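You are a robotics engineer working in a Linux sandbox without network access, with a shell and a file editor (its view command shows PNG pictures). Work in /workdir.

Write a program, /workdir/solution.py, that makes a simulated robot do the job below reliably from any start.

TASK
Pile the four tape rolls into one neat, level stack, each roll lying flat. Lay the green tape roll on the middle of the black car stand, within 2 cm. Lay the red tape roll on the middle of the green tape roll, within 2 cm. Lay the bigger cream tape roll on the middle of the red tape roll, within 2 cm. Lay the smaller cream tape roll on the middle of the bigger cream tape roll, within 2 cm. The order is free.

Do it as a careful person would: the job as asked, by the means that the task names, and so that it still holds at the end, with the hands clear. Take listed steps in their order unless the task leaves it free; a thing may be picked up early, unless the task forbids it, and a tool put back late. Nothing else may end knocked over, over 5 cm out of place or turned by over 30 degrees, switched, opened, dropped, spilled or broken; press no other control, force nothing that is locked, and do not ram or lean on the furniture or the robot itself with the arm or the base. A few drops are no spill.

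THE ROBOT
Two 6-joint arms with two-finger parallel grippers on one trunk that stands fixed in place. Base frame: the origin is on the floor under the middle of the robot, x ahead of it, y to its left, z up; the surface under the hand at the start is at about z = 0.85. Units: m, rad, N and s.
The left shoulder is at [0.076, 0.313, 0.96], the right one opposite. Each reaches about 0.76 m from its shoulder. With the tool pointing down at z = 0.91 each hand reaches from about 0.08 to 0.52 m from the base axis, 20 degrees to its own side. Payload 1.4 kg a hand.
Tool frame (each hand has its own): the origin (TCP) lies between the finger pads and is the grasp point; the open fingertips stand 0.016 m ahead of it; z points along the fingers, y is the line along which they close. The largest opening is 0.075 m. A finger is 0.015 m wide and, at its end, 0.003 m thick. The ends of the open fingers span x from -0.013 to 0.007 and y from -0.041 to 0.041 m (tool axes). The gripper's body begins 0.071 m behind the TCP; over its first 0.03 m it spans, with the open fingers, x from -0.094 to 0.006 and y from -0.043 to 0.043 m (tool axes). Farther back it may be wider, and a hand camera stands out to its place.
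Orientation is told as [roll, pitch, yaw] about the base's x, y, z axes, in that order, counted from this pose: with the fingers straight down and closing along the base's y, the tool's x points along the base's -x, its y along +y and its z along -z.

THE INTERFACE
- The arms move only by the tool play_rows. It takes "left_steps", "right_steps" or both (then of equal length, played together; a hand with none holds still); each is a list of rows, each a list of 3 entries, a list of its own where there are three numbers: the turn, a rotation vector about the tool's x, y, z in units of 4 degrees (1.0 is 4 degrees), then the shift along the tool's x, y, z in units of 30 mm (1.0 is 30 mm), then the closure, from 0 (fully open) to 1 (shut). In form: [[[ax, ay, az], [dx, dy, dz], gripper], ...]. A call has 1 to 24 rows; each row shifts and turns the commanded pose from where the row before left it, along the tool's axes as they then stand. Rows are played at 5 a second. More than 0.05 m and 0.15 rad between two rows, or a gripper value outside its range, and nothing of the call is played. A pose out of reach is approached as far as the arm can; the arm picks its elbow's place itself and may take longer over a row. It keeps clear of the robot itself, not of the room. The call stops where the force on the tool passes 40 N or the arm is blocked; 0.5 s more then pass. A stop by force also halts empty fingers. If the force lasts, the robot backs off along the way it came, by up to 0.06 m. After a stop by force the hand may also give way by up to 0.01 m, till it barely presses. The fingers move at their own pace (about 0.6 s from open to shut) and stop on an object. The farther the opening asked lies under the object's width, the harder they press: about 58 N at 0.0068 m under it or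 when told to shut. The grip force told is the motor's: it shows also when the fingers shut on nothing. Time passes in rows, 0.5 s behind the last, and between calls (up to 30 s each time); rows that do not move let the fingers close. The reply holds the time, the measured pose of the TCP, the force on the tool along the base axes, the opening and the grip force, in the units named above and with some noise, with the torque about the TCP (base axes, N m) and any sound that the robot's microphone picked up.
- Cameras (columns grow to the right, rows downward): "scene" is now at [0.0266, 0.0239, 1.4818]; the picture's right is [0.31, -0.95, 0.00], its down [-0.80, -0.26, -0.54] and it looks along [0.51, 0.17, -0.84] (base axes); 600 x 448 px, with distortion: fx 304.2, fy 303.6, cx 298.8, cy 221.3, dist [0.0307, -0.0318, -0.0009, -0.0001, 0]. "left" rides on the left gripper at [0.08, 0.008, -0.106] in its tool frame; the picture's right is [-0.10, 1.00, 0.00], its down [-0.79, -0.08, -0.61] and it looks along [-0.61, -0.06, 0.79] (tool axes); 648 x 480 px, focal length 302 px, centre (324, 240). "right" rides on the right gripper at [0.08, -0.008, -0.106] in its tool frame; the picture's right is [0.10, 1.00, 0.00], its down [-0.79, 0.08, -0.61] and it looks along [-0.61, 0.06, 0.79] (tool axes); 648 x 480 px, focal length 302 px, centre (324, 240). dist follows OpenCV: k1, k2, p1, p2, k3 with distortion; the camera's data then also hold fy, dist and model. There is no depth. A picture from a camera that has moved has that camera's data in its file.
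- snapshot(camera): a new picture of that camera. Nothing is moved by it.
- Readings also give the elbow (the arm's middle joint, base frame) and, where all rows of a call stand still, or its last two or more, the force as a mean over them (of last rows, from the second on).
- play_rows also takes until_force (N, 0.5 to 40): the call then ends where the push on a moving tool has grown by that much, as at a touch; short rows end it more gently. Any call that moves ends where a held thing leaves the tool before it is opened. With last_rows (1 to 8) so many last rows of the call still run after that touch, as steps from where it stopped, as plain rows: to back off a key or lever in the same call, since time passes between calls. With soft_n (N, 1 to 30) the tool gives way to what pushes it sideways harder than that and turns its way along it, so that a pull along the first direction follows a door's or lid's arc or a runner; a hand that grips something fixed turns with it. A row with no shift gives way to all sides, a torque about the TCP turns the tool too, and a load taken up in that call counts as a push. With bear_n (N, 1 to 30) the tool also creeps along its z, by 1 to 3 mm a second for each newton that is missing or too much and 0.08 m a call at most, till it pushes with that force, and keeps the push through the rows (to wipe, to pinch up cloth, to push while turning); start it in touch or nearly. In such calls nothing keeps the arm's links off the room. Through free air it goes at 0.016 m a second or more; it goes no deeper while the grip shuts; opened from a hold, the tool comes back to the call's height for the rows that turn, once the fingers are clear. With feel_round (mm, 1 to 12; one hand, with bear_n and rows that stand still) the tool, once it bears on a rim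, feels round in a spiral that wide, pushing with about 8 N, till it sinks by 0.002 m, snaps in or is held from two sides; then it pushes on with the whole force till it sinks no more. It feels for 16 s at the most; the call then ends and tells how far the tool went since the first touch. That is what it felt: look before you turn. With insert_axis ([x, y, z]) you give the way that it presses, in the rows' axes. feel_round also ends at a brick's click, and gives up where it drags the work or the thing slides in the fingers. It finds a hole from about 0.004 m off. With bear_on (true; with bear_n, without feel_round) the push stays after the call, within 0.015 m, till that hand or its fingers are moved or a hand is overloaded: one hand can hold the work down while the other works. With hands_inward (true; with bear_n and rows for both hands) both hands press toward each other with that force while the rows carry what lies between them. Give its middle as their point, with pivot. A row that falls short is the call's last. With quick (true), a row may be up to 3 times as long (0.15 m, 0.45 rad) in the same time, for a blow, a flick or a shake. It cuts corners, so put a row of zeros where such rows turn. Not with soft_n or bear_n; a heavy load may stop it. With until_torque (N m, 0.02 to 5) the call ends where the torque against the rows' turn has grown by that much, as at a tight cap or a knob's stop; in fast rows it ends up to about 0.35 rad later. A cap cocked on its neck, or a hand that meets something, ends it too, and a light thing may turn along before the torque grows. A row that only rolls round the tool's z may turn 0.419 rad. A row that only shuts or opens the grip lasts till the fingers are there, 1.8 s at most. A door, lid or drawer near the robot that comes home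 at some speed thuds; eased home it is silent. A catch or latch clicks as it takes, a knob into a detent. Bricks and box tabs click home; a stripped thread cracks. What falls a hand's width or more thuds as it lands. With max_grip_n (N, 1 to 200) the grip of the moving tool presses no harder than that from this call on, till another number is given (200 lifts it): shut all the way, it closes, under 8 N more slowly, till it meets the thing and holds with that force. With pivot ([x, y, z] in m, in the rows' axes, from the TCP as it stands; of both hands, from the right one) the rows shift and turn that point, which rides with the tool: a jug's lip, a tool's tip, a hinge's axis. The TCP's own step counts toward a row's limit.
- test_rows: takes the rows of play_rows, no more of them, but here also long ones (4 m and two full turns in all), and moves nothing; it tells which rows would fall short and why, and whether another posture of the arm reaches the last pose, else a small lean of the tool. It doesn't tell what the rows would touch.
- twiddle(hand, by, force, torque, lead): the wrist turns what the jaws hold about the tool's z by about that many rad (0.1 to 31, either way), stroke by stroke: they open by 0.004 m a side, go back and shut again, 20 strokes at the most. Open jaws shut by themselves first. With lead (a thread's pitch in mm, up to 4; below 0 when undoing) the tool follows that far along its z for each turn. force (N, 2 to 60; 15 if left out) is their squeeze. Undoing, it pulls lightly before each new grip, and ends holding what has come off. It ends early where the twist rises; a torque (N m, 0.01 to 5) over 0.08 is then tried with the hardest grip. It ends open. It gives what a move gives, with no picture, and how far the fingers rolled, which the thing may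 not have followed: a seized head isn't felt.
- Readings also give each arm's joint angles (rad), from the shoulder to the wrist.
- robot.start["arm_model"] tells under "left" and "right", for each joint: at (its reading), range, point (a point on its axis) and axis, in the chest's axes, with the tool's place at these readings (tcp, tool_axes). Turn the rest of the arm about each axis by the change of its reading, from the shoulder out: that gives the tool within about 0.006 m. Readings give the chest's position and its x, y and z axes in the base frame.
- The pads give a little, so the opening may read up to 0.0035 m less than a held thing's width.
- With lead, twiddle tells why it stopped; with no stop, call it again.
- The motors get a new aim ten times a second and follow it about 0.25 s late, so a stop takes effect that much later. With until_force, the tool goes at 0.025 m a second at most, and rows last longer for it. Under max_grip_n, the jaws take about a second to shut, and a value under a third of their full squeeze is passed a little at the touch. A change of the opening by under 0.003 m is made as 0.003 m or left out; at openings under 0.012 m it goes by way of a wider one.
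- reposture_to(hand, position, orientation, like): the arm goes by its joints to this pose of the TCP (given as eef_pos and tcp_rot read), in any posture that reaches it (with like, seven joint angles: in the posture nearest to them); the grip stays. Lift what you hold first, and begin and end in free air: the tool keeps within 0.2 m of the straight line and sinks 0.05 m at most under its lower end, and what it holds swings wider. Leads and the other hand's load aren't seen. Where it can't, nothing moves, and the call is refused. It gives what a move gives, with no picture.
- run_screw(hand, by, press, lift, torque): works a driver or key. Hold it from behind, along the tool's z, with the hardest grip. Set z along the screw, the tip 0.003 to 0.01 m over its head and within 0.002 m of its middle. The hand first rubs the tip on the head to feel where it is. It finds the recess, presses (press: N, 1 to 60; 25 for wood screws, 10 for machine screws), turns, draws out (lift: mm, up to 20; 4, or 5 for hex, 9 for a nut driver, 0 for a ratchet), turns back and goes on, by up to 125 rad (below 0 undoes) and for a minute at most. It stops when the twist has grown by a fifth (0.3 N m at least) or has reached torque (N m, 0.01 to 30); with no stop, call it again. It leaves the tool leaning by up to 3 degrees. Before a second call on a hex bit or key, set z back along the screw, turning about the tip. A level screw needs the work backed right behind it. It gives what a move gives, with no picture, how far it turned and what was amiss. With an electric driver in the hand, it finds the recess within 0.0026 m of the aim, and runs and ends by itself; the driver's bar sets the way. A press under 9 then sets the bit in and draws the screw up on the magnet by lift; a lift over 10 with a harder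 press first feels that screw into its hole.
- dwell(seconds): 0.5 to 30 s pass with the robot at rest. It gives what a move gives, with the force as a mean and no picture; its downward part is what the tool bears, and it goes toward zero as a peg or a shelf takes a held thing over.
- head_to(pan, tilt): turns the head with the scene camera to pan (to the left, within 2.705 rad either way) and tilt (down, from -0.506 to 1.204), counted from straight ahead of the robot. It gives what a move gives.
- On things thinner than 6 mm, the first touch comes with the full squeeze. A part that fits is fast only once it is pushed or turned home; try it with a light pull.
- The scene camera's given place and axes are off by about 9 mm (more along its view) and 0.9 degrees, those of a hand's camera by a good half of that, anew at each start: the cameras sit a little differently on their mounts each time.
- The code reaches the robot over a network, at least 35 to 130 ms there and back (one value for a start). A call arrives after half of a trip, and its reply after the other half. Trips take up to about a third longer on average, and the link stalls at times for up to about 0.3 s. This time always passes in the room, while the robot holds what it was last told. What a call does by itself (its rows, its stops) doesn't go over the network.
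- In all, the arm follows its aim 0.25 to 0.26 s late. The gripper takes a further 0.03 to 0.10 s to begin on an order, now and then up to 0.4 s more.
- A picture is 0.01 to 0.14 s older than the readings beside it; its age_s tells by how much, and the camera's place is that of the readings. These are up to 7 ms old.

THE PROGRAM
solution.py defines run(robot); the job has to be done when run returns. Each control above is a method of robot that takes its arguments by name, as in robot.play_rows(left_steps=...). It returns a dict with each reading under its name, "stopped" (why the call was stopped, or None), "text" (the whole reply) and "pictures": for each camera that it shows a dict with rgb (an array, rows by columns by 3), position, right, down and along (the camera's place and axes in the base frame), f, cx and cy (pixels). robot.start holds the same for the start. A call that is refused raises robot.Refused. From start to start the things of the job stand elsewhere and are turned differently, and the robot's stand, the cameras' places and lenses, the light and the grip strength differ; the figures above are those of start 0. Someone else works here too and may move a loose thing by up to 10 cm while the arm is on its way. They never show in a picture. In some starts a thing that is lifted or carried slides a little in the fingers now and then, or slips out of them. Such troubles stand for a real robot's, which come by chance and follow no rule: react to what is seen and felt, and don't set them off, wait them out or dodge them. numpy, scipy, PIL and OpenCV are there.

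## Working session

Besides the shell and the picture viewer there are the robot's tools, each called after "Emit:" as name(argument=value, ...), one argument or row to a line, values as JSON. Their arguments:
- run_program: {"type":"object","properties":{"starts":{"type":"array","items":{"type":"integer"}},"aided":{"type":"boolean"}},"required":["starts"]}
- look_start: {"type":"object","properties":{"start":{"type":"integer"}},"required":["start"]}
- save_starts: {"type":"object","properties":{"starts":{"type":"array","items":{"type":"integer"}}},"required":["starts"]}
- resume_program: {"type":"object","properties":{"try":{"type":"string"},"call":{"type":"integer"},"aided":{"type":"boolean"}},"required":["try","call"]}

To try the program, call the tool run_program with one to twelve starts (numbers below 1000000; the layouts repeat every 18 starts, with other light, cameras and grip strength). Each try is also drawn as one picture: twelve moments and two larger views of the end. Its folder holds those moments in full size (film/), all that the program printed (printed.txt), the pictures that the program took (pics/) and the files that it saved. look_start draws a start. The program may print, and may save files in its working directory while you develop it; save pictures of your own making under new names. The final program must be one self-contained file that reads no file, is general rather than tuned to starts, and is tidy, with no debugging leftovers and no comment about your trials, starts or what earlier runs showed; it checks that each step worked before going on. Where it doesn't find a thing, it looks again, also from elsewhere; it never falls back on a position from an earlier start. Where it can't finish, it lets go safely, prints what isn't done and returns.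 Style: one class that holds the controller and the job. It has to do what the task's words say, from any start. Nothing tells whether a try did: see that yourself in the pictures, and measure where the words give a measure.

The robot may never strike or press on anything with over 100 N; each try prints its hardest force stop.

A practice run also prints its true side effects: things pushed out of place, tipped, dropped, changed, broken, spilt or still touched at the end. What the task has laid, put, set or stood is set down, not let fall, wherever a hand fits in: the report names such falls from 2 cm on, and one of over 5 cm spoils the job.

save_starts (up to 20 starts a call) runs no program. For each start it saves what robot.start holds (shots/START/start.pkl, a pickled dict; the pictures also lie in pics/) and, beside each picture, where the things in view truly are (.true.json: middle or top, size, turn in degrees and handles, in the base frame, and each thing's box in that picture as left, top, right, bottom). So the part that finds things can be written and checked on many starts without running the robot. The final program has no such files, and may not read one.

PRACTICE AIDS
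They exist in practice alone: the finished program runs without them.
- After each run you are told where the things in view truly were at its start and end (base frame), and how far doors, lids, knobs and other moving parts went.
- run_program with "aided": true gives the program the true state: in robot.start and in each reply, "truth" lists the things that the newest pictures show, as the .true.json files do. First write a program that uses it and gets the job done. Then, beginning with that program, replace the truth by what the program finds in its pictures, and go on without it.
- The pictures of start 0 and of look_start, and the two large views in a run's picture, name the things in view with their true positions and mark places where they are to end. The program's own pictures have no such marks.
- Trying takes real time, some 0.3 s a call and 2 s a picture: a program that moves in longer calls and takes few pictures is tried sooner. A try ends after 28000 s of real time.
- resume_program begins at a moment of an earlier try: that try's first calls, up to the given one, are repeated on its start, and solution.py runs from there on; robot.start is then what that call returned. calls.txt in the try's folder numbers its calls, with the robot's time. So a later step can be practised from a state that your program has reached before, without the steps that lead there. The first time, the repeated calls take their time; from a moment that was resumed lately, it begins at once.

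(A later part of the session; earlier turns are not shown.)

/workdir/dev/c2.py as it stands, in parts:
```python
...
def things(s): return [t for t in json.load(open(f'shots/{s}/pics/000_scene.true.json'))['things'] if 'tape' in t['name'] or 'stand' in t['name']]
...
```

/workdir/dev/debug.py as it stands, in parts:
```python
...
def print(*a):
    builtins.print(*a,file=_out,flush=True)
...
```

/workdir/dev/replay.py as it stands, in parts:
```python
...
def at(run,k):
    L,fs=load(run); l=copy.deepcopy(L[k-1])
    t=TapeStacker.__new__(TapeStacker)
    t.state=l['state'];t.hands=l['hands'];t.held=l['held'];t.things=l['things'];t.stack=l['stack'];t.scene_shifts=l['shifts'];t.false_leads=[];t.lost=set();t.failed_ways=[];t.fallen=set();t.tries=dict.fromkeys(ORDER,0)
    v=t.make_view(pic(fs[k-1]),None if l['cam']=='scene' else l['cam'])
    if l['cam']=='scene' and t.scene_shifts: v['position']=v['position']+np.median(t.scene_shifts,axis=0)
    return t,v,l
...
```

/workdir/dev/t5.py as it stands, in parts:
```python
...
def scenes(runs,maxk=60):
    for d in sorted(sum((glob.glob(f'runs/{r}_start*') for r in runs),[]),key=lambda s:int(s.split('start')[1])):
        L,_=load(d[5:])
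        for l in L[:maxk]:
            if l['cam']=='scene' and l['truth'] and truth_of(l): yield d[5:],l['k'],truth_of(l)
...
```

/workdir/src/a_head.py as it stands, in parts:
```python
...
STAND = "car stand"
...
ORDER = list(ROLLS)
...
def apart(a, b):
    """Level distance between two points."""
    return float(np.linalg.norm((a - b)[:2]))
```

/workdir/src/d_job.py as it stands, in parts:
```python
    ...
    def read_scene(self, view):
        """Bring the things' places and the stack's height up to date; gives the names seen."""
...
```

```bash
cd /workdir && cat src/d_job.py
```

```text
    # ------------------------------------------------------------------ finding things

    def look(self, camera):
        picture = self.robot.snapshot(camera=camera)["pictures"][camera]
        return self.make_view(picture, camera if camera in SIDES else None)

    def look_from(self, side, spot):
        position = np.multiply(spot, [1, SIDES[side], 1])
        axes = tool_axes(self.bearing(side, position), np.radians(20))
        self.travel(side, self.within_reach(side, position, axes, 0.02))
        return self.look(side)

    def matches(self, view, name, places, on_bench=False):
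        """The thing fitted to the picture at each of the places that explain it well."""
        starts, found = self.search(view, name, places, STAND_TURNS if name == STAND else FLAT, on_bench), []
        if name in self.fallen:
            raised = places + UP * (ROLLS[name]["radius"] - ROLLS[name]["height"] / 2)
            starts += self.search(view, name, raised, RIM_TURNS, on_bench)
        for start in starts:
            if view["side"] and name == STAND:
                thing = self.fit(view, start, 0.012, 0.04, (16, 13, 10, 8) + REACHES)
            elif view["side"]:
                thing = self.fit(view, start, 0.012, 0.05)
            elif name == STAND:
                thing = self.fit(self.behind(view, self.stacked_on(start)), start, [0.01, 0.01, 0.001], 0.002)
            else:
                thing = self.fit(view, start, [0.01, 0.01, 0.0005], 0.002, (3, 2.5, 2, 2))
            merit = thing["score"] + thing["support"]
            least_shown = 0.6 if view["side"] and on_bench else 0.2
            if thing["support"] > 0.55 and thing["shown"] > least_shown and merit > 0.93:
                found.append(dict(thing, merit=merit, rough=not view["side"]))
        return found

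    def stacked_on(self, stand):
        return [dict(name=name, at=stand["at"] + offset, pose=np.eye(3), rough=True)
                for name, offset in zip(ORDER, self.stack)]

    @staticmethod
    def best(found):
        return max(found, key=lambda thing: thing["merit"], default=None)

    def find_near(self, view, name, middle, reach):
        """Find a thing around where it is expected. A hand's camera also judges its height."""
        heights = around(0.016, 0.008) if view["side"] else [0.0]
        offsets = around(reach, self.search_step(name))
        return self.best(self.matches(view, name, middle + grid(offsets, offsets, heights)))

    @staticmethod
    def search_step(name):
        return 0.007 if name == STAND else 0.002 if ROLLS[name]["tint"] == "cream" else 0.004

    def find_anywhere(self, view, name, layers=0, others=()):
        """Find a thing on the bench, the stand or a layer of the stack, but not where the hands missed it."""
        step = self.search_step(name)
        height = STAND_HEIGHT if name == STAND else ROLLS[name]["height"] / 2
        places = grid(np.arange(*WORK_AREA[0], step), np.arange(*WORK_AREA[1], step), [BENCH_Z + height])
        distances = np.linalg.norm(np.abs(places[:, :2]) - ARM_AXIS[:2], axis=1)
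        places = places[distances < (FARTHEST_STAND if name == STAND else FARTHEST_ROLL)]
        found = self.matches(self.behind(view, [self.things[other] for other in others]), name, places, True)
        if name != STAND:
            stand, (length, width) = self.things[STAND], STAND_PLATES[0][:2]
            places = [stand["at"] + grid(around(length, step), around(width, step), [height]) @ stand["pose"].T]
            if layers:
                top = self.things[ORDER[layers - 1]]
                places.append(self.seat(name, top) + grid(around(0.024, step), around(0.024, step), [0.0]))
            found += self.matches(view, name, np.vstack(places))
        for thing in found:
            thing["doubts"] = sum(other == name and np.linalg.norm(at - thing["at"]) < 0.02
                                  for other, at in self.false_leads)
            thing["merit"] -= 0.4 * thing["doubts"]
        return self.best([dict(thing, rough=True) for thing in found if thing["doubts"] < 2])

    def missing(self, seen):
        """What the next step needs and hasn't been seen, or None."""
        height = len(self.stack)
        needed = [STAND] + ORDER[max(height - 1, 0):height + (not self.held)]
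        return next((name for name in needed if name not in seen), None)

    def survey(self):
        """Look over the bench with the hands out of the way, till the next step's things are found."""
        for side in SIDES:
            self.park(side)
        seen = set()
        for pan, tilt in HEAD_VIEWS:
            if np.abs(np.subtract(self.state["head pan, tilt"], (pan, tilt))).max() > 0.03:
                self.robot.head_to(pan=pan, tilt=tilt)
                self.state = self.robot.dwell(seconds=0.5)
            view = self.look("scene")
            if self.scene_shifts:
                view["position"] = view["position"] + np.median(self.scene_shifts, axis=0)
            self.bare_spots = self.find_bare_spots(view)
            seen |= self.read_scene(view)
            self.lost -= seen
            if not self.missing(seen):
                return
        # What is hidden from the head is sought by a hand, first where it was last seen.
        seen |= set(self.things) - self.lost
        if self.stack and self.missing(seen) == ORDER[len(self.stack) - 1]:
            self.unstack()
            seen.update(ORDER[:len(self.stack)])
        while self.missing(seen):
            seen.add(self.search_with_hands(self.missing(seen)))
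            seen.update(ORDER[:len(self.stack)])

    def unstack(self):
        self.stack.pop()
        self.fallen.add(ORDER[len(self.stack)])
        print(f"The {ORDER[len(self.stack)]} is no longer seen in its place.")

    def read_scene(self, view):
        """Bring the things' places and the stack's height up to date; gives the names seen."""
        stand = self.find_anywhere(view, STAND)
        if not stand:
            return set()
        self.things.update({thing["name"]: thing for thing in [stand] + self.stacked_on(stand)})
        seen = {STAND}
        while self.stack:
            top = self.things[ORDER[len(self.stack) - 1]]
            if self.in_place(view, top):
                seen.update(ORDER[:len(self.stack)])
                break
            if not self.find_anywhere(view, top["name"], len(self.stack) - 1, [STAND] + ORDER[:len(self.stack)]):
                break
            self.unstack()
        for name in ORDER[len(self.stack):]:
            if self.held and name == self.held["name"]:
                continue
            thing = self.find_anywhere(view, name, len(self.stack), seen.union(ORDER[:len(self.stack)]))
            if thing:
                self.things[name] = thing
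                seen.add(name)
        return seen

    def in_place(self, view, top):
        """Whether the stack's top roll is seen where it was laid, or the next one lies on it."""
        thing = self.find_near(view, top["name"], top["at"], 0.012)
        if thing:
            return apart(thing["at"], top["at"]) < 0.013
        return not self.held and any(self.find_near(view, name, self.seat(name, top), 0.024)
                                     for name in ORDER[len(self.stack):][:1])

    def find_bare_spots(self, view):
        spots = grid(np.arange(0.33, 0.58, 0.03), around(0.36, 0.03), [BENCH_Z])
        patch = grid(around(0.048, 0.008), around(0.048, 0.008), [0.0])
        light = np.nan_to_num(self.probe(view, "light", spots[:, None] + patch))
        return spots[light.min(1) > 0.6]

    def search_with_hands(self, name):
        """Look from above with the hands' cameras for what the scene camera doesn't show."""
        for side in SIDES:
            for spot in () if self.held and self.held["side"] == side else SEARCH_SPOTS:
                thing = self.find_anywhere(self.look_from(side, spot), name, len(self.stack))
                if thing:
                    self.things[name] = thing
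                    self.lost.discard(name)
                    self.park(side)
                    return name
            self.park(side)
        self.false_leads.clear()
        raise RuntimeError(f"the {name} is not to be seen")

    def sight(self, view, name, reach=None, level=True):
        """Measure a known thing with a hand's camera.

        With a reach it is searched for; without, it has just been measured from nearby.
        """
        known = self.things[name]
        thing = None if reach else self.fit(view, known, 0.004, 0.012)
        if not thing or thing["support"] < 0.6:
            sunk = ROLLS[name]["radius"] - ROLLS[name]["height"] / 2 if on_rim(known) else 0.0
            thing = self.find_near(view, name, known["at"] - sunk * UP, reach or 0.02)
        if not thing:
            self.lost.add(name)
            if known.get("rough"):
                self.false_leads.append((name, known["at"]))
            raise RuntimeError(f"the {name} is not where it was")
        if level:
            self.level_by(view, thing)
        if known.get("rough") and apart(thing["at"], known["at"]) < 0.035:
            self.learn_scene_shift((thing["at"] - known["at"]) * [1, 1, 0])
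        self.things[name] = dict(thing, rough=False)
        return self.things[name]

    def level_by(self, view, thing):
        """Learn the wrist's error from a thing that lies flat, as its axis shows what is up."""
        hand = self.hands[view["side"]]
        if slant(thing) < np.radians(9.0):
            upright = turn_between(thing["pose"][:, 2], UP)
            hand["lean"] = squared_up(view["read_tool"].T @ upright @ view["tool"])
            self.seat_camera(view)
            thing.update(at=view["tcp"] + upright @ (thing["at"] - view["tcp"]), pose=upright @ thing["pose"])

    def learn_scene_shift(self, miss):
        """Move the scene camera, and all that only it has seen, toward what a hand saw."""
        before = np.median(self.scene_shifts, axis=0) if self.scene_shifts else np.zeros(3)
        self.scene_shifts.append(before + miss)
        for thing in self.things.values():
            if thing.get("rough"):
                thing["at"] = thing["at"] + np.median(self.scene_shifts, axis=0) - before

    def sight_held(self, view):
        """Measure how the roll sits in the fingers; gives it as a thing in the base frame."""
        held, tcp, tool = self.held, view["tcp"], view["tool"]
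        squeezed = max(1 - (view["gap"] + PAD_GIVE) / (2 * ROLLS[held["name"]]["radius"]), 0.0)
        start = dict(name=held["name"], at=tcp + tool @ held["at"], pose=tool @ held["pose"],
                     squash=np.eye(3) - squeezed * np.outer(tool[:, 1], tool[:, 1]))
        thing = self.fit(view, start, 0.003, 0.04)
        if thing["support"] < 0.75:
            starts = [dict(start, at=start["at"] + tool @ [x, 0.0, z], pose=turn(tool[:, 1] * angle) @ start["pose"])
                      for x, z, angle in grid(around(0.006, 0.006), [-0.004, 0.0, 0.005, 0.01], around(0.25, 0.25))]
            slid = max((self.fit(view, guess, 0.005, 0.1) for guess in starts), key=lambda fitted: fitted["support"])
            if slid["support"] > thing["support"] + 0.08:
                thing = slid
        if thing["support"] < 0.5:
            raise RuntimeError(f"the {held['name']} can't be made out in the fingers")
        held.update(at=tool.T @ (thing["at"] - tcp), pose=tool.T @ thing["pose"])
        return thing

    # ------------------------------------------------------------------ taking a roll

    def pick(self, name):
        """Take a roll; gives False where it first had to be tipped over or drawn nearer."""
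        side, axes = self.plan_pick(name, SIDES)
        try:
            return self.grasp(side, name, axes)
        except RuntimeError:
            if name in self.things and not self.held:
                self.failed_ways.append((self.things[name]["at"], np.arctan2(axes[1, 2], axes[0, 2])))
            raise

    def grasp(self, side, name, axes):
        self.set_gap(side, self.opening(name))
        for spot in SEARCH_SPOTS:
            if not self.hands[side]["mount_shifts"]:
                self.look_from(side, spot)

        def goal(standoff):
            return self.hover(side, self.grip_point(name, self.things[name]["at"], axes), axes, standoff)

        def too_far():
            position = self.grip_point(name, self.things[name]["at"], axes)
            return self.posture(side, position, axes)[0] < LEAST_REACH + 0.001

        for _ in range(3):
            expected = self.things[name]["at"]
            self.travel(side, self.lookout(side, *goal(0.0)))
            thing = self.sight(self.look(side), name, 0.045)
            axes = self.plan_pick(name, [side])[1]
            if apart(thing["at"], expected) < 0.025:
                break
        if on_rim(thing):
            self.tip_over(side, name, axes)
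            return False
        height = ROLLS[name]["height"]
        if not too_far():
            self.travel(side, goal(height + 0.03))
        for standoff, tolerance in ((height + 0.006, 0.003), (0.0, 0.0025)):
            for _ in range(4):
                if too_far() and standoff:
                    axes = self.plan_pick(name, [side])[1]
                if too_far():
                    self.drag_nearer(side, name)
                    return False
                self.nudge(side, *goal(standoff))
                view = self.look(side)
                thing = self.sight(view, name)
                if np.linalg.norm(goal(standoff)[0] - view["tcp"]) < tolerance:
                    break
        if np.linalg.norm(view["tcp"] - self.grip_point(name, thing["at"], axes)) > 0.008:
            raise RuntimeError(f"the fingers don't get round the {name}")
        self.set_gap(side, 0.0)
        if abs(self.gap(side) - 2 * ROLLS[name]["radius"] + 0.002) > 0.006:
            self.set_gap(side, self.opening(name))
            raise RuntimeError(f"the grasp missed the {name}")
        tool = view["tool"]
        self.held = dict(side=side, name=name, troubles=0, pose=tool.T @ thing["pose"],
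                         at=tool.T @ (thing["at"] - view["tcp"]) * [1, 0, 1])
        self.withdraw(side, 0.04)
        self.sight_held(self.look(side))
        return True

    def drag_nearer(self, side, name):
        """Slide a roll toward the arm under the shut fingertips, which reach farther than a grasp."""
        bearing = self.bearing(side, self.things[name]["at"])
        way = -DRAG_WAY * np.array([np.cos(bearing), np.sin(bearing), 0.0])
        self.stroke(side, name, [(tool_axes(bearing, DRAG_TILT) @ turn(UP * sign * DRAG_ROLL), -0.005 * UP, way)
                                 for sign in (-1, 1)])

    def tip_over(self, side, name, axes):
        """Lay down a roll that stands on its rim, by a push along its axis near its top."""
        roll, axis = ROLLS[name], unit(self.things[name]["pose"][:, 2] * [1, 1, 0])
        behind = roll["height"] / 2 + 0.016
        self.stroke(side, name, [(axes, -behind * along - 0.35 * roll["radius"] * UP, (behind + 0.02) * along)
                                 for along in (axis, -axis)])

    def stroke(self, side, name, choices):
        """Bring the shut fingertips down at a roll and draw them along, the way with the most room.

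        A choice holds the tool's axes, the tips' first place counted from the roll's top, and their way.
        """
        others = [thing for other, thing in self.things.items() if other != name]

        def goal(axes, offset, rise=0.0):
            corner = min((axes @ (FINGER_TIP * [1, sign, 1]) for sign in (-1, 1)), key=lambda point: point[2])
            top = np.r_[self.things[name]["at"][:2], top_of(self.things[name])]
            return self.hover(side, top + offset - corner, axes, rise)

        def room(axes, offset, way):
            return min(self.clearance(side, *goal(axes, offset + share * way), others, 0.0) for share in (0, 2))

        axes, offset, way = max(choices, key=lambda choice: room(*choice))
        if self.pose(side)[0][2] < top_of(self.things[name]) + 0.04:
            self.withdraw(side, 0.045)
        self.set_gap(side, 0.0)
        level = offset * [1, 1, 0]
        self.travel(side, self.lookout(side, *goal(axes, level, -0.015)))
        self.sight(self.look(side), name, 0.03)
        self.move(side, goal(axes, level, 0.03), step=0.02)
        for rise in (0.018, 0.008, 0.008):
            self.nudge(side, *goal(axes, level, rise))
            self.sight(self.look(side), name)
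        for share in (0.0, 0.25, 0.5, 0.75, 1.0):
            self.nudge(side, *goal(axes, offset + share * way), rounds=1)
        self.withdraw(side, 0.05)

    # ------------------------------------------------------------------ laying it down

    def carrying_pose(self, middle, heading):
        """The tool's pose that holds the roll level with its middle at a place."""
        normal = self.held["pose"][:, 2]
        axes = tool_axes(heading, np.arctan2(-normal[0], -normal[2]))
        axes = turn_between(axes @ normal, UP) @ axes
        return middle - axes @ self.held["at"], axes

    def place(self, aside=False):
        """Lay the held roll on the stack, or on the bench if it has to be taken anew."""
        side, name = self.held["side"], self.held["name"]
        spot, heading = self.plan_place(side, name, aside)
        if spot is None:
            self.lay_on_stack(side, name, heading)
        else:
            self.travel(side, self.hover(side, *self.carrying_pose(spot, heading), 0.05))
            self.lower_to_touch(side, *self.carrying_pose(spot + 0.02 * UP, heading))
            self.let_go()

    def lay_on_stack(self, side, name, heading):
        below = self.support_of(name)["name"]

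        def goal(standoff):
            return self.hover(side, *self.carrying_pose(self.seat(name, self.things[below]), heading), standoff)

        def measure(reach=None):
            view = self.look(side)
            roll = self.sight_held(view)
            self.sight(self.behind(view, [roll]), below, reach)
            return view["tcp"]

        for _ in range(3):
            expected = self.things[below]["at"]
            self.travel(side, goal(0.045))
            measure(0.045)
            if apart(self.things[below]["at"], expected) < 0.025:
                break
        for standoff, tolerance in ((0.022, 0.004), (0.007, 0.0015)):
            for _ in range(4):
                self.nudge(side, *goal(standoff))
                tcp = measure()
                if apart(goal(standoff)[0], tcp) < tolerance:
                    break
        if apart(tcp, self.carrying_pose(self.seat(name, self.things[below]), heading)[0]) > 0.008:
            raise RuntimeError(f"the {side} arm doesn't bring the {name} over the stack")
        for _ in range(4):
            start, aimed = tcp[2], self.hands[side]["aim"][0][2]
            self.nudge(side, *goal(-0.001), rounds=1)
            tcp = self.pose(side)[0]
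            above = tcp[2] - goal(0.0)[0][2]
            if above < 0.0035 or above < 0.006 and start - tcp[2] < 0.001:
                break
        if above > 0.008:
            raise RuntimeError(f"the {name} doesn't get down onto the {below}")
        self.ease_off(side, aimed - self.hands[side]["aim"][0][2] - (start - tcp[2]))
        self.let_go()
        self.check_laid(side, name)

    def lower_to_touch(self, side, position, axes):
        """From a pose, go down in short steps till the hand no longer follows."""
        self.move(side, (position, axes), step=0.015)
        heights = []
        for depth in np.arange(1, 18) * 0.003:
            self.move(side, (position - depth * UP, axes), step=0.015)
            heights.append(self.read_pose(side)[0][2])
            if len(heights) > 3 and heights[-3] - heights[-1] < 0.0015:
                break
        self.ease_off(side, 0.005)

    def ease_off(self, side, depth):
        """Take back the part of a descent that the hand didn't follow, so that it stops pressing."""
        position, axes = self.hands[side]["aim"]
        if depth > 0.002:
            self.play(side, [(position + depth * UP, axes)] * 2)

    def let_go(self):
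        side, name = self.held["side"], self.held["name"]
        position, axes = self.pose(side)
        self.things[name] = dict(name=name, at=position + axes @ self.held["at"], pose=np.eye(3))
        self.held = None
        self.set_gap(side, self.opening(name))
        self.withdraw(side, ROLLS[name]["height"] + 0.025)

    def check_laid(self, side, name):
        """Count the roll as stacked if the hand's camera shows it flat and centred."""
        self.tries[name] += 1
        view = self.look(side)
        roll = self.sight(view, name, 0.016, level=False)
        support = self.sight(self.behind(view, [roll]), self.support_of(name)["name"], level=False)
        miss = roll["at"] - self.seat(name, support)
        if slant(roll) > np.radians(7.0) or abs(miss[2]) > 0.005:
            raise RuntimeError(f"the {name} does not lie flat on the {support['name']}")
        if apart(miss, 0.0) > (0.01 if self.tries[name] == 1 else 0.015):
            raise RuntimeError(f"the {name} lies {1000 * apart(miss, 0.0):.0f} mm off its place")
        base = self.stack[-1] + UP * ROLLS[support["name"]]["height"] / 2 if self.stack else 0.0
        self.stack.append(base + np.r_[miss[:2], ROLLS[name]["height"] / 2])
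        print(f"The {name} lies on the {support['name']}, {1000 * apart(miss, 0.0):.0f} mm off its middle.")

    # ------------------------------------------------------------------ the job

    def work_round(self):
        """Look over the bench and move the next roll; gives True once the stack is complete."""
        self.survey()
        if len(self.stack) == len(ORDER):
            return True
        if self.held or self.pick(ORDER[len(self.stack)]):
            self.place(aside=self.held["troubles"] > 1 or self.held["name"] != ORDER[len(self.stack)])
        return False

    def give_up(self):
        """Set down what is held, take the hands away and tell what is left."""
        for _ in range(3):
            try:
                if self.held:
                    self.place(aside=True)
                for side in SIDES:
                    self.park(side)
                break
            except (RuntimeError, self.robot.Refused) as trouble:
                print(f"Trouble while clearing away: {trouble}.")
        left = ORDER[len(self.stack):]
        print(f"Not done: laying the {', the '.join(left)}." if left else "Not done: the last look at the stack.")

    def do_job(self):
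        for _ in range(MAX_ROUNDS):
            try:
                if self.work_round():
                    print("The four rolls are stacked on the car stand.")
                    return
            except (RuntimeError, self.robot.Refused) as trouble:
                print(f"Looking again: {trouble}.")
                if self.held:
                    self.held["troubles"] += 1
        self.give_up()


def run(robot):
    TapeStacker(robot).do_job()
```

```bash
cd /workdir && cat dev/t6.py dev/t5.py dev/t10.py dev/debug.py dev/smoke.py; ls dev runs shots | head -120
```

```text
__name__='x'
exec(open('dev/t5.py').read().replace("exec(open('dev/replay.py').read())","exec(open('dev/replay.py').read().replace(\"open('dev/core.py').read()\",\"open('dev/core.py').read().replace('return 0.18 if','return 0.1 if').replace('len(found) < 4','len(found) < 10')\"))"))
def crop(t,v,x,h=16):
    if not x: return np.zeros((10*h,10*h,3),np.uint8)
    im=np.clip(v['image'][...,::-1]*190,0,255).astype(np.uint8);c=np.clip(t.project(v,x['at']).astype(int),h,np.array(im.shape[1::-1])-h)
    return cv2.resize(im[c[1]-h:c[1]+h,c[0]-h:c[0]+h],None,fx=5,fy=5,interpolation=cv2.INTER_CUBIC)
cur=None;line='';ims=[];name=ORDER[int(sys.argv[1])]
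for run,k,tr in scenes(['005','006','011'],46):
    if tr[name][2]>0.87: continue
    t,v,l=at(run,k)
    st=t.find_anywhere(v,STAND);t.things[STAND]=st;oth=[st]+t.stacked_on(st)
    for n in ORDER[len(t.stack):ORDER.index(name)]:
        x=t.find_near(v,n,tr[n],0.025)
        if x: oth.append(x)
    v2=t.behind(v,oth)
    places=grid(np.arange(*WORK_AREA[0],0.002),np.arange(*WORK_AREA[1],0.002),[BENCH_Z+ROLLS[name]['height']/2])
    f=t.matches(v2,name,places,True)
    g=t.best([x for x in f if apart(x['at'],tr[name])<0.03]);b=t.best([x for x in f if apart(x['at'],tr[name])>=0.03])
    if run!=cur:
        print(line);line=run[4:]+':';cur=run
        ims.append(np.hstack([crop(t,v,x) for x in (g,b)]))
    line+=' '+(f"{g['score']*100:.0f}/{g['support']*100:.0f}" if g else 'NONE#%d'%k)+(f"({b['at'][0]:.2f},{b['at'][1]:.2f} {b['score']*100:.0f}/{b['support']*100:.0f})" if b else '')
print(line);sheet(ims,4)
# stand / roll detection in all logged scene pictures: true merit against best false merit
exec(open('dev/replay.py').read())
def truth_of(l):
    T=[t for t in l['truth'] if 'tape' in t['name'] or t['name']=='car stand']
    if len(T)!=5: return None
    out={}
    for t in T:
        n={'c':STAND,'m':ORDER[2],'l':ORDER[3]}.get(t['name'][0]) or (ORDER[0] if ORDER[0] not in out else ORDER[1])
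        out[n]=np.array(t['centre'])+(UP*0.026 if n==STAND else 0)
    return out
def scenes(runs,maxk=60):
    for d in sorted(sum((glob.glob(f'runs/{r}_start*') for r in runs),[]),key=lambda s:int(s.split('start')[1])):
        L,_=load(d[5:])
        for l in L[:maxk]:
            if l['cam']=='scene' and l['truth'] and truth_of(l): yield d[5:],l['k'],truth_of(l)
if __name__=='__main__':
    cur=None;line=''
    for run,k,tr in scenes(['005','006','011']):
        t,v,l=at(run,k)
        places=grid(np.arange(0.24,0.66,0.007),np.arange(*WORK_AREA[1],0.007),[BENCH_Z+STAND_HEIGHT])
        f=t.matches(v,STAND,places,True)
        good=[x for x in f if apart(x['at'],tr[STAND])<0.03];bad=[x for x in f if apart(x['at'],tr[STAND])>=0.03]
        g=t.best(good);b=t.best(bad)
        if run!=cur: print(line);line=run[4:]+':';cur=run
        line+=' '+(f"{g['score']*100:.0f}/{g['support']*100:.0f}" if g else 'NONE#%d'%k)+(f"(x{b['at'][0]:.2f} {b['score']*100:.0f}/{b['support']*100:.0f})" if b else '')
    print(line)
exec(open('dev/replay.py').read())
rng=np.random.default_rng(0)
runs=[d[5:] for d in sorted(glob.glob('runs/014_start*')+glob.glob('runs/015_start*'))]
res={n:[] for n in ORDER}
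for run in runs[::2]:
    t,v,l=at(run,1); t.read_scene(v); t.bare_spots=t.find_bare_spots(v); base=copy.deepcopy(t.things)
    for i,n in enumerate(ORDER):
        for rep in range(8):
            t.things=copy.deepcopy(base); t.stack=[]; z=0
            for m in ORDER[:i]: t.stack.append(UP*(z+ROLLS[m]['height']/2)); z+=ROLLS[m]['height']
            t.things.update({x['name']:x for x in t.stacked_on(t.things[STAND])})
            rim,nor=t.plate_rim(STAND_PLATES[1],5); j=rng.integers(len(rim)); gap=rng.choice([0.002,0.015,0.03])
            S=t.things[STAND]; p=S['at']+S['pose']@(rim[j]+nor[j]*(gap+ROLLS[n]['radius'])); p[2]=BENCH_Z+ROLLS[n]['height']/2
            t.things[n]['at']=p
            side,axes=t.plan_pick(n,SIDES); pos=t.grip_point(n,p,axes)
            others=[x for k,x in t.things.items() if k!=n]
            res[n].append((gap,t.clearance(side,pos,axes,others),t.clearance(side,pos,axes,others,t.opening(n)),t.posture(side,pos,axes)[1]))
for n in ORDER:
    r=np.array(res[n])
    for g in (0.002,0.015,0.03):
        q=r[r[:,0]==g]; print(n,g,len(q),'body',mm(np.sort(q[:,1])[:5]),'fingers',mm(np.sort(q[:,2])[:8]),'travel',np.sort(q[:,3])[:2].round(2))


# ---------------- development only
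import pickle, time, builtins, traceback
_out=open('out.txt','w')
def print(*a):
    builtins.print(*a,file=_out,flush=True)
np.set_printoptions(precision=4,suppress=True,linewidth=170)
class Spy:
    def __init__(s,r): s.r=r; s.start=r.start; s.Refused=r.Refused; s.n=0; s.truth=r.start.get('truth')
    def __getattr__(s,k):
        def f(**kw):
            o=getattr(s.r,k)(**kw); s.n+=1
            if o.get('truth'): s.truth=o['truth']
            for l in o['text'].split('\n'):
                if not l.startswith(('left_','right_','time','chest','head pan','taken','left joints','right joints')): print('   !!',s.n,l[:230])
            if o.get('stopped'): print('   !! stopped',o['stopped'])
            return o
        return f
mm=lambda v:np.round(np.asarray(v)*1e3,1)
class Debug(TapeStacker):
    log=[];k=0
    def look(s,c):
        v=super().look(c); s.k+=1; v['k']=s.k; v['drawn']=np.clip(v['image'][...,::-1]*190,0,255).astype(np.uint8).copy()
        tr=[(t['name'][:1],*t['centre']) for t in (s.robot.truth or []) if 'tape' in t['name'] or 'stand' in t['name']]
        print(f" #{s.k} call {s.robot.n} t={s.state['time']:.0f} {c}", (f"tcp {v['tcp']} F {s.state[c+'_force']} gap {v['gap']}" if c!='scene' else tr))
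        s.log.append(dict(k=s.k,cam=c,state={k:x for k,x in s.state.items() if k not in('pictures','truth')},hands=pickle.loads(pickle.dumps(s.hands)),held=pickle.loads(pickle.dumps(s.held)),things=pickle.loads(pickle.dumps(s.things)),stack=list(s.stack),shifts=list(s.scene_shifts),truth=s.robot.truth))
        s.draw(v,None); return v
    def draw(s,v,t,col=(255,0,255)):
        if t:
            P=s.outline(v,t)[0];u=s.project(v,P);ok=s.visible(v,P[None],u[None])[0]
            for x in u[ok]: cv2.circle(v['drawn'],tuple(np.round(x).astype(int).tolist()),0,col)
        cv2.putText(v['drawn'],str(v['k']),(5,25),0,0.8,(0,255,255),2)
        cv2.imwrite('v%03d.jpg'%v['k'],v['drawn'])
    def sight(s,v,name,reach=None,**kw):
        k=s.things[name]['at']; t=super().sight(v,name,reach,**kw); s.draw(v,t)
        h=s.hands[v['side']]
        print(f"    {name}: {t['at']} d {mm(t['at']-k)} sl {np.degrees(slant(t)):.0f} sup {t['support']:.2f} shown {t['shown']:.2f} sc {t.get('score',0):.2f} lean {np.degrees(turn_vector(h['lean'])).round(1)}", ('mount %s'%mm(h['mount_shifts'][-1]) if reach and h['mount_shifts'] else ''))
        return t
    def sight_held(s,v):
        t=super().sight_held(v); s.draw(v,t,(255,255,0))
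        print(f"    held {t['at']} in tool {mm(s.held['at'])} n {s.held['pose'][:,2].round(3)} tilt {np.degrees(np.arccos(t['pose'][2,2])):.1f} sup {t['support']:.2f}")
        return t
    def read_scene(s,v):
        seen=super().read_scene(v)
        for n in seen: s.draw(v,s.things[n])
        print('    scene',len(s.stack),' | '.join(f"{n[:5]} {s.things[n]['at'].round(3)} {s.things[n].get('score',0):.2f}/{s.things[n].get('support',0):.2f}" for n in [STAND]+ORDER if n in seen))
        return seen
    def plan_pick(s,name,sides):
        r=super().plan_pick(name,sides); print('  plan',name,r[0],'tilt %.0f'%np.degrees(np.arccos(-r[1][2,2])),'swing %.0f'%np.degrees(np.arctan2(r[1][1,2],r[1][0,2])-s.bearing(r[0],s.things[name]['at']))); return r
    def plan_place(s,side,name,aside):
        r=super().plan_place(side,name,aside); print('  place',r); return r
    def nudge(s,side,position,axes,**kw):
        n=s.robot.n; super().nudge(side,position,axes,**kw); e=s.read_pose(side)[0]-position
        print(f"    nudge {s.robot.n-n} err {mm(e)} spare {s.posture(side,*s.pose(side))[0]*1e3:.0f} F {s.state[side+'_force']}")
    def drag_nearer(s,side,name):
        print('  !! drag',side,name); super().drag_nearer(side,name)
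    def tip_over(s,side,name,axes):
        print('  !! topple',side,name,s.things[name]['pose'][:,2].round(2)); super().tip_over(side,name,axes)
    plays=[]
    def play(s,side,aims):
        a0=s.hands[side]['aim'];r0=s.read_pose(side);q0=s.state[side+'_joint angles']
        try: super().play(side,aims)
        finally: s.plays.append((side,len(aims),a0,r0,aims,s.read_pose(side),s.state[side+'_force'],q0,s.state[side+'_joint angles'],s.robot.n,bool(s.held)))
    def set_gap(s,side,g):
        super().set_gap(side,g); print('  gap',g,'->',s.gap(side),s.state[side+'_grasp_force'])
MAX_ROUNDS=9
def run(robot):
    d=Debug(Spy(robot))
    try: d.do_job()
    except Exception: print(traceback.format_exc()); raise
    finally: pickle.dump(d.log,open('log.pkl','wb')); pickle.dump(d.plays,open('plays.pkl','wb'))
# replays a logged run's pictures through solution.py with a kinematic stand-in robot, to catch plain bugs
import sys,pickle,os,types
src=open('dev/core.py').read(); exec(src)
exec('def pic'+open('dev/replay.py').read().split('def pic')[1].split('def at(')[0].replace('json.load','__import__("json").load').replace('glob.glob','__import__("glob").glob'))
class R:
    class Refused(Exception): pass
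    def __init__(s,n):
        s.start=pickle.load(open(f'shots/{n}/start.pkl','rb')); s.st=dict(s.start,stopped=None,text=''); s.n=0
    def pose(s,side): return np.array(s.st[side+'_eef_pos']),Rotation.from_euler('xyz',s.st[side+'_tcp_rot']).as_matrix()@TOOL_DOWN
    def play_rows(s,max_grip_n=None,**kw):
        (k,rows),=kw.items(); side=k[:-6]; p,a=s.pose(side); assert 1<=len(rows)<=24
        for t,d,g in rows:
            assert np.linalg.norm(t)*ROW_TURN<0.15 and np.linalg.norm(d)*0.03<0.05 and 0<=g<=1
            p=p+a@np.array(d)*0.03; a=a@turn(np.array(t)*ROW_TURN)
        s.st=dict(s.st); s.st[side+'_eef_pos']=p; s.st[side+'_tcp_rot']=Rotation.from_matrix(a@TOOL_DOWN).as_euler('xyz'); s.st[side+'_finger_gap']=0.075*(1-g); s.n+=1
        return s.st
    def dwell(s,seconds): return s.st
    def head_to(s,pan,tilt): s.st=dict(s.st); s.st['head pan, tilt']=[pan,tilt]; return s.st
    def snapshot(s,camera): return s.start
r=R(int(sys.argv[1])); MAX_ROUNDS=4; run(r); print('calls',r.n)
dev:
base.py
c1.py
c2.py
calib.py
core.py
debug.py
drops.py
err.py
exp1.py
exp2.py
exp3.py
exp4.py
exp5.py
kin.py
lead.py
mont.py
raw.py
replay.py
slides.py
smoke.py
sum.py
t1.py
t10.py
t11.py
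t12.py
t13.py
t14.py
t15.py
t16.py
t17.py
t2.py
t3.py
t4.py
t5.py
t6.py
t7.py
t8.py
t9.py

runs:
002_start0
003_start0
004_start0
004_start3
005_start0
005_start3
005_start4
005_start8
006_start12
006_start13
006_start14
006_start17
007_start14
008_start14
009_start14
010_start14
011_start1
011_start10
011_start11
011_start15
011_start16
011_start2
011_start5
011_start6
011_start7
011_start9
012_start14
012_start15
013_start14
013_start15
013_start24
013_start25
013_start27
013_start29
013_start32
013_start33
013_start35
013_start50
014_start14
014_start15
014_start24
014_start25
014_start27
014_start29
014_start32
014_start33
014_start35
014_start50
015_start18
015_start19
015_start20
015_start21
015_start22
015_start23
015_start26
015_start28
016_start36
016_start37
016_start38
016_start39
017_start40
017_start41
017_start44

shots:
0
1
10
11
12
13
14
15
16
17
2
3
4
5
```

```bash
cd /workdir && cat dev/replay.py && ls shots shots/0 && cat > dev/t20.py <<'E'
# read_scene with the current code on every logged scene picture: misses and false finds
__name__='x'
exec(open('dev/t5.py').read())
import time
cur=None;line='';t0=time.time();n=0
for run,k,tr in scenes(sys.argv[1:],200):
    t,v,l=at(run,k)
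    if l['held']: continue
    seen=t.read_scene(v);n+=1
    if run!=cur: print(line,flush=True);line=run+':';cur=run
    s=''
    for name in [STAND]+ORDER:
        if name not in seen: s+='-'
        elif apart(t.things[name]['at'],tr[name])>0.03: s+='X'
        else: s+='.'
    line+=f' {s}' + (f'#{k}' if s!='.....' else '')
print(line,(time.time()-t0)/n)
E
(python3 dev/t20.py 014 016 > /tmp/a.txt 2>&1 &) ; timeout 560 python3 dev/t20.py 005 006 011 ; cat /tmp/a.txt
```

```text
import sys,pickle,json,time,types,glob,copy
exec(open('dev/core.py').read())
np.set_printoptions(precision=4,suppress=True,linewidth=170)
mm=lambda v:np.round(np.asarray(v)*1e3,1)
def pic(f):
    p=json.load(open(f[:-4]+'.json')); p=dict(p.get('camera',p)) if isinstance(p.get('camera'),dict) else p
    p['rgb']=cv2.imread(f)[...,::-1].copy(); return p
_c={}
def load(run):
    if run not in _c:
        fs=[f for f in sorted(glob.glob(f'runs/{run}/pics/*.png'),key=lambda f:int(f.split('/')[-1].split('_')[0])) if not f.split('/')[-1].startswith('000')]
        _c[run]=(pickle.load(open(f'runs/{run}/log.pkl','rb')),fs)
    return _c[run]
def at(run,k):
    L,fs=load(run); l=copy.deepcopy(L[k-1])
    t=TapeStacker.__new__(TapeStacker)
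    t.state=l['state'];t.hands=l['hands'];t.held=l['held'];t.things=l['things'];t.stack=l['stack'];t.scene_shifts=l['shifts'];t.false_leads=[];t.lost=set();t.failed_ways=[];t.fallen=set();t.tries=dict.fromkeys(ORDER,0)
    v=t.make_view(pic(fs[k-1]),None if l['cam']=='scene' else l['cam'])
    if l['cam']=='scene' and t.scene_shifts: v['position']=v['position']+np.median(t.scene_shifts,axis=0)
    return t,v,l
def show(t,v,things,half=60,z=4):
    im=np.clip(v['image'][...,::-1]*190,0,255).astype(np.uint8)
    c=np.clip(t.project(v,things[0]['at']).astype(int),half,np.array(im.shape[1::-1])-half)
    im=cv2.resize(im[c[1]-half:c[1]+half,c[0]-half:c[0]+half],None,fx=z,fy=z,interpolation=cv2.INTER_CUBIC)
    for th,col in zip(things,[(255,0,255),(255,255,0),(0,255,0)]):
        P=t.outline(v,th)[0];u=t.project(v,P);ok=t.visible(v,P[None],u[None])[0]
        for x in (u[ok]-c+half+0.5)*z-0.5: cv2.circle(im,tuple(np.round(x).astype(int).tolist()),1,col,-1)
    return im
def sheet(ims,n=3):
    while len(ims)%n and len(ims)>n: ims.append(ims[0]*0)
    cv2.imwrite('/tmp/h.png',np.vstack([np.hstack(ims[i:i+n]) for i in range(0,len(ims),n)]))
shots:
0
1
10
11
12
13
14
15
16
17
2
3
4
5
6
7
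8
9

shots/0:
pics
start.pkl

005_start0: ..... ..... ..... ..... .....
011_start1: ..... ..... ..... ..... .....
011_start2: ..... ..... ..... ..... ..... .....
005_start3: ..... ..... ..... ..... ..... .....
005_start4: ..... ..... ..... ..... .....
011_start5: ..... ..... ..... ..... .....
011_start6: ..... ..... ..... ..... ..... ..... .-.XX#59 .--XX#66 .--XX#67 .-.XX#68 .-.XX#75 .--XX#76 .-.XX#77 .-.XX#84 .--XX#85 .-.XX#86 .--XX#93 .--XX#94 .-.XX#95 .-.XX#103 .--XX#104 .-.XX#105 .-.XX#112 .--XX#113 .-.XX#114 .-.XX#122 .-.XX#123 .-.XX#124 .--XX#131 .--XX#132 .-.XX#133 .-.XX#140 .--XX#141 .-.XX#142 .-.XX#149 .--XX#150 .-.XX#151 .-.XX#158 .--XX#159 .-.XX#160 .-.XX#167 .--XX#168 .-.XX#169 .-.XX#176 .--XX#177 .-.XX#178 .-.XX#185 .--XX#186 .-.XX#187 .-.XX#194 .-.XX#195 .-.XX#196
011_start7: ..... ..... ..... ..... ..... .....
005_start8: ..... ..... ..... ..... .....
011_start9: ..... ..... ..... ..... .....
011_start10: ..... ..... ..... ..... ..... .....
011_start11: ..... ..... ..... ..... .....
006_start12: ..... ..... ..... ..... ..... .....
006_start13: ..... ..... ..... ..... ..... .....
006_start14: ..... ..... ..... ..... ..... ..... ..... ..... ..... ..... ..... ..... ..... ..... ..... ..... ..... ..... ..... ..... ..... ..... ..... ..... ..... ..... ..... ..... ..... ..... ..... ..... ..... ..... ..... ..... ..... ..... ..... ..... ..... ..... ..... ..... ..... ..... ..... ..... ..... ..... ..... ..... ..... .....
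011_start15: ..... ..... ..... ..... ..... ..... ..... ..... ..... ..... ..... ..... ..... ..... ..... ..... ..... ..... ..... ..... ..... .....
011_start16: ..... ..... ..... ..... .....
006_start17: ..... ..... ..... ..... ..... ..... 1.5632486490976243

014_start14: ..... ..... ..... ..... ..... ..... .....
014_start15: ..... ..... ..... ..... .....
014_start24: ..... ..... ..... ..... .....
014_start25: ..... ..... ..... ..... .....
014_start27: ..... ..... ..... ..... .....
014_start29: ..... ..... ..... ..... .....
014_start32: ..... ..... ..... ..... ..... .....
014_start33: ..... ..... ..... ..... .....
014_start35: ..... ..... ..... ..... ..... .....
016_start36: ..... ..... ..... ..... ..... ..... ..... ..... ..... .....
016_start37: ..... ..... ..... ..... ..... ..... ..... ..... ..... ..... .....
016_start38: ..... ..... ..... ..... ..... ..... ..... ..... ..... .....
016_start39: ..... ..... ..... ..... ..... ..... ..... ..... ..... .....
014_start50: ..... ..... ..... ..... ..... ..... ..... 1.708970704029516
```

```bash
cd /workdir && cat > /tmp/q.py <<'E'
__name__='x'
exec(open('dev/t5.py').read())
for run,k,tr in scenes(['011'],70):
    if run!='011_start6' or k<50: continue
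    t,v,l=at(run,k); print(k,len(t.stack),l['shifts'][-3:])
    seen=t.read_scene(v)
    for n in [STAND]+ORDER: print('  ',n,tr[n].round(3),t.things[n]['at'].round(3) if n in seen else None,t.things[n].get('merit'))
E
python3 /tmp/q.py; python3 dev/t10.py
```

```text
57 3 [array([ 0.0135, -0.0077,  0.    ]), array([ 0.012 , -0.0098,  0.    ]), array([ 0.0098, -0.0037,  0.    ])]
   car stand [ 0.338 -0.126  0.902] [ 0.337 -0.122  0.902] 1.589265186319348
   green roll [ 0.342 -0.121  0.911] [ 0.342 -0.118  0.912] None
   red roll [ 0.345 -0.123  0.93 ] [ 0.344 -0.12   0.931] None
   big cream roll [ 0.348 -0.122  0.954] [ 0.346 -0.121  0.954] None
   small cream roll [ 0.351 -0.12   0.974] [ 0.352 -0.117  0.975] 1.865794275585929
58 3 [array([ 0.0135, -0.0077,  0.    ]), array([ 0.012 , -0.0098,  0.    ]), array([ 0.0098, -0.0037,  0.    ])]
   car stand [ 0.338 -0.126  0.902] [ 0.334 -0.128  0.902] 1.5481550799344106
   green roll [ 0.342 -0.121  0.911] [ 0.338 -0.124  0.912] None
   red roll [ 0.345 -0.123  0.93 ] [ 0.34  -0.126  0.931] None
   big cream roll [ 0.348 -0.122  0.954] [ 0.342 -0.127  0.954] None
   small cream roll [ 0.351 -0.12   0.974] [ 0.348 -0.122  0.975] 1.9354073542721935
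59 0 [array([ 0.0135, -0.0077,  0.    ]), array([ 0.012 , -0.0098,  0.    ]), array([ 0.0098, -0.0037,  0.    ])]
   car stand [ 0.338 -0.126  0.902] [ 0.342 -0.118  0.902] 1.4978885673987894
   green roll [ 0.342 -0.121  0.911] None None
   red roll [ 0.345 -0.123  0.93 ] [ 0.359 -0.117  0.912] 1.1349406478751418
   big cream roll [ 0.348 -0.122  0.954] [ 0.418 -0.129  0.864] 1.2818430463496369
   small cream roll [ 0.351 -0.12   0.974] [ 0.399 -0.123  0.909] 1.6698629121108854
66 0 [array([ 0.0135, -0.0077,  0.    ]), array([ 0.012 , -0.0098,  0.    ]), array([ 0.0098, -0.0037,  0.    ])]
   car stand [ 0.338 -0.126  0.902] [ 0.337 -0.122  0.902] 1.4722426270706568
   green roll [ 0.342 -0.121  0.911] None None
   red roll [ 0.345 -0.123  0.93 ] None None
   big cream roll [ 0.348 -0.122  0.954] [ 0.41  -0.138  0.864] 1.335791773733583
   small cream roll [ 0.351 -0.12   0.974] [ 0.391 -0.131  0.909] 1.6761489004947026
67 0 [array([ 0.0135, -0.0077,  0.    ]), array([ 0.012 , -0.0098,  0.    ]), array([ 0.0098, -0.0037,  0.    ])]
   car stand [ 0.338 -0.126  0.902] [ 0.334 -0.128  0.902] 1.4212679179080938
   green roll [ 0.342 -0.121  0.911] None None
   red roll [ 0.345 -0.123  0.93 ] None None
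   big cream roll [ 0.348 -0.122  0.954] [ 0.403 -0.15   0.864] 1.4475692089556809
   small cream roll [ 0.351 -0.12   0.974] [ 0.385 -0.14   0.909] 1.8143625111065258
68 0 [array([ 0.0135, -0.0077,  0.    ]), array([ 0.012 , -0.0098,  0.    ]), array([ 0.0098, -0.0037,  0.    ])]
   car stand [ 0.338 -0.126  0.902] [ 0.342 -0.118  0.902] 1.535962492219459
   green roll [ 0.342 -0.121  0.911] None None
   red roll [ 0.345 -0.123  0.93 ] [ 0.359 -0.117  0.912] 1.1202474985367212
   big cream roll [ 0.348 -0.122  0.954] [ 0.418 -0.129  0.864] 1.3045828399796888
   small cream roll [ 0.351 -0.12   0.974] [ 0.398 -0.123  0.909] 1.705147113399894
green roll 0.002 22 body [-3.3 -3.3 -1.8  4.5  4.7] fingers [-10.1 -10.1  -7.1  -0.3   3.2   3.9   4.6   8.9] travel [0.54 0.54]
green roll 0.015 21 body [-6.  12.1 13.6 30.1 31.1] fingers [-6.  -0.3  6.2  8.5 14.4 14.7 17.  18.7] travel [0.48 0.54]
green roll 0.03 29 body [ 8.4 11.7 12.9 13.7 16.9] fingers [ 6.4  8.9  9.6 11.7 12.4 13.3 14.2 16.9] travel [0.44 0.45]
red roll 0.002 19 body [-8.  -8.  -8.  26.7 29.2] fingers [-10.1  -8.   -8.   -2.6   9.2   9.8   9.9  11. ] travel [0.55 0.55]
red roll 0.015 29 body [2.3 2.5 2.7 5.9 9.2] fingers [-5.8  0.3  0.5  4.2  4.3  5.3  6.2  9.2] travel [0.47 0.52]
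red roll 0.03 24 body [10.7 14.4 16.2 20.6 32. ] fingers [ 3.4 14.4 16.2 20.6 21.8 22.4 22.8 23.3] travel [0.53 0.59]
big cream roll 0.002 19 body [-8.  -1.5 16.4 18.7 19.9] fingers [-9.7 -4.2  3.9  9.4 11.1 11.6 12.5 12.5] travel [0.5  0.66]
big cream roll 0.015 18 body [-1.8  3.1  4.5  7.  15.1] fingers [-6.8 -4.9 -2.1 -1.3  4.5 10.7 10.9 20.9] travel [0.59 0.62]
big cream roll 0.03 35 body [ 0.9  7.2  8.9  9.4 11.1] fingers [-4.5  0.9  2.5  3.8  4.3  5.   6.3 10.2] travel [0.36 0.39]
small cream roll 0.002 21 body [-8.9 -8.  -8.  -8.  -8. ] fingers [-15.  -14.6  -9.1  -8.   -8.   -8.   -8.   -6.8] travel [0.58 0.59]
small cream roll 0.015 21 body [-8.  -7.2 -3.4 14.6 16.5] fingers [-11.3  -8.1  -8.   -7.2   9.1  10.1  11.1  12.1] travel [0.54 0.62]
small cream roll 0.03 30 body [-0.7 -0.6  3.2  5.6  6.2] fingers [-6.4 -6.2 -5.9 -1.9  1.6  1.8  7.1 14.7] travel [0.47 0.48]
```

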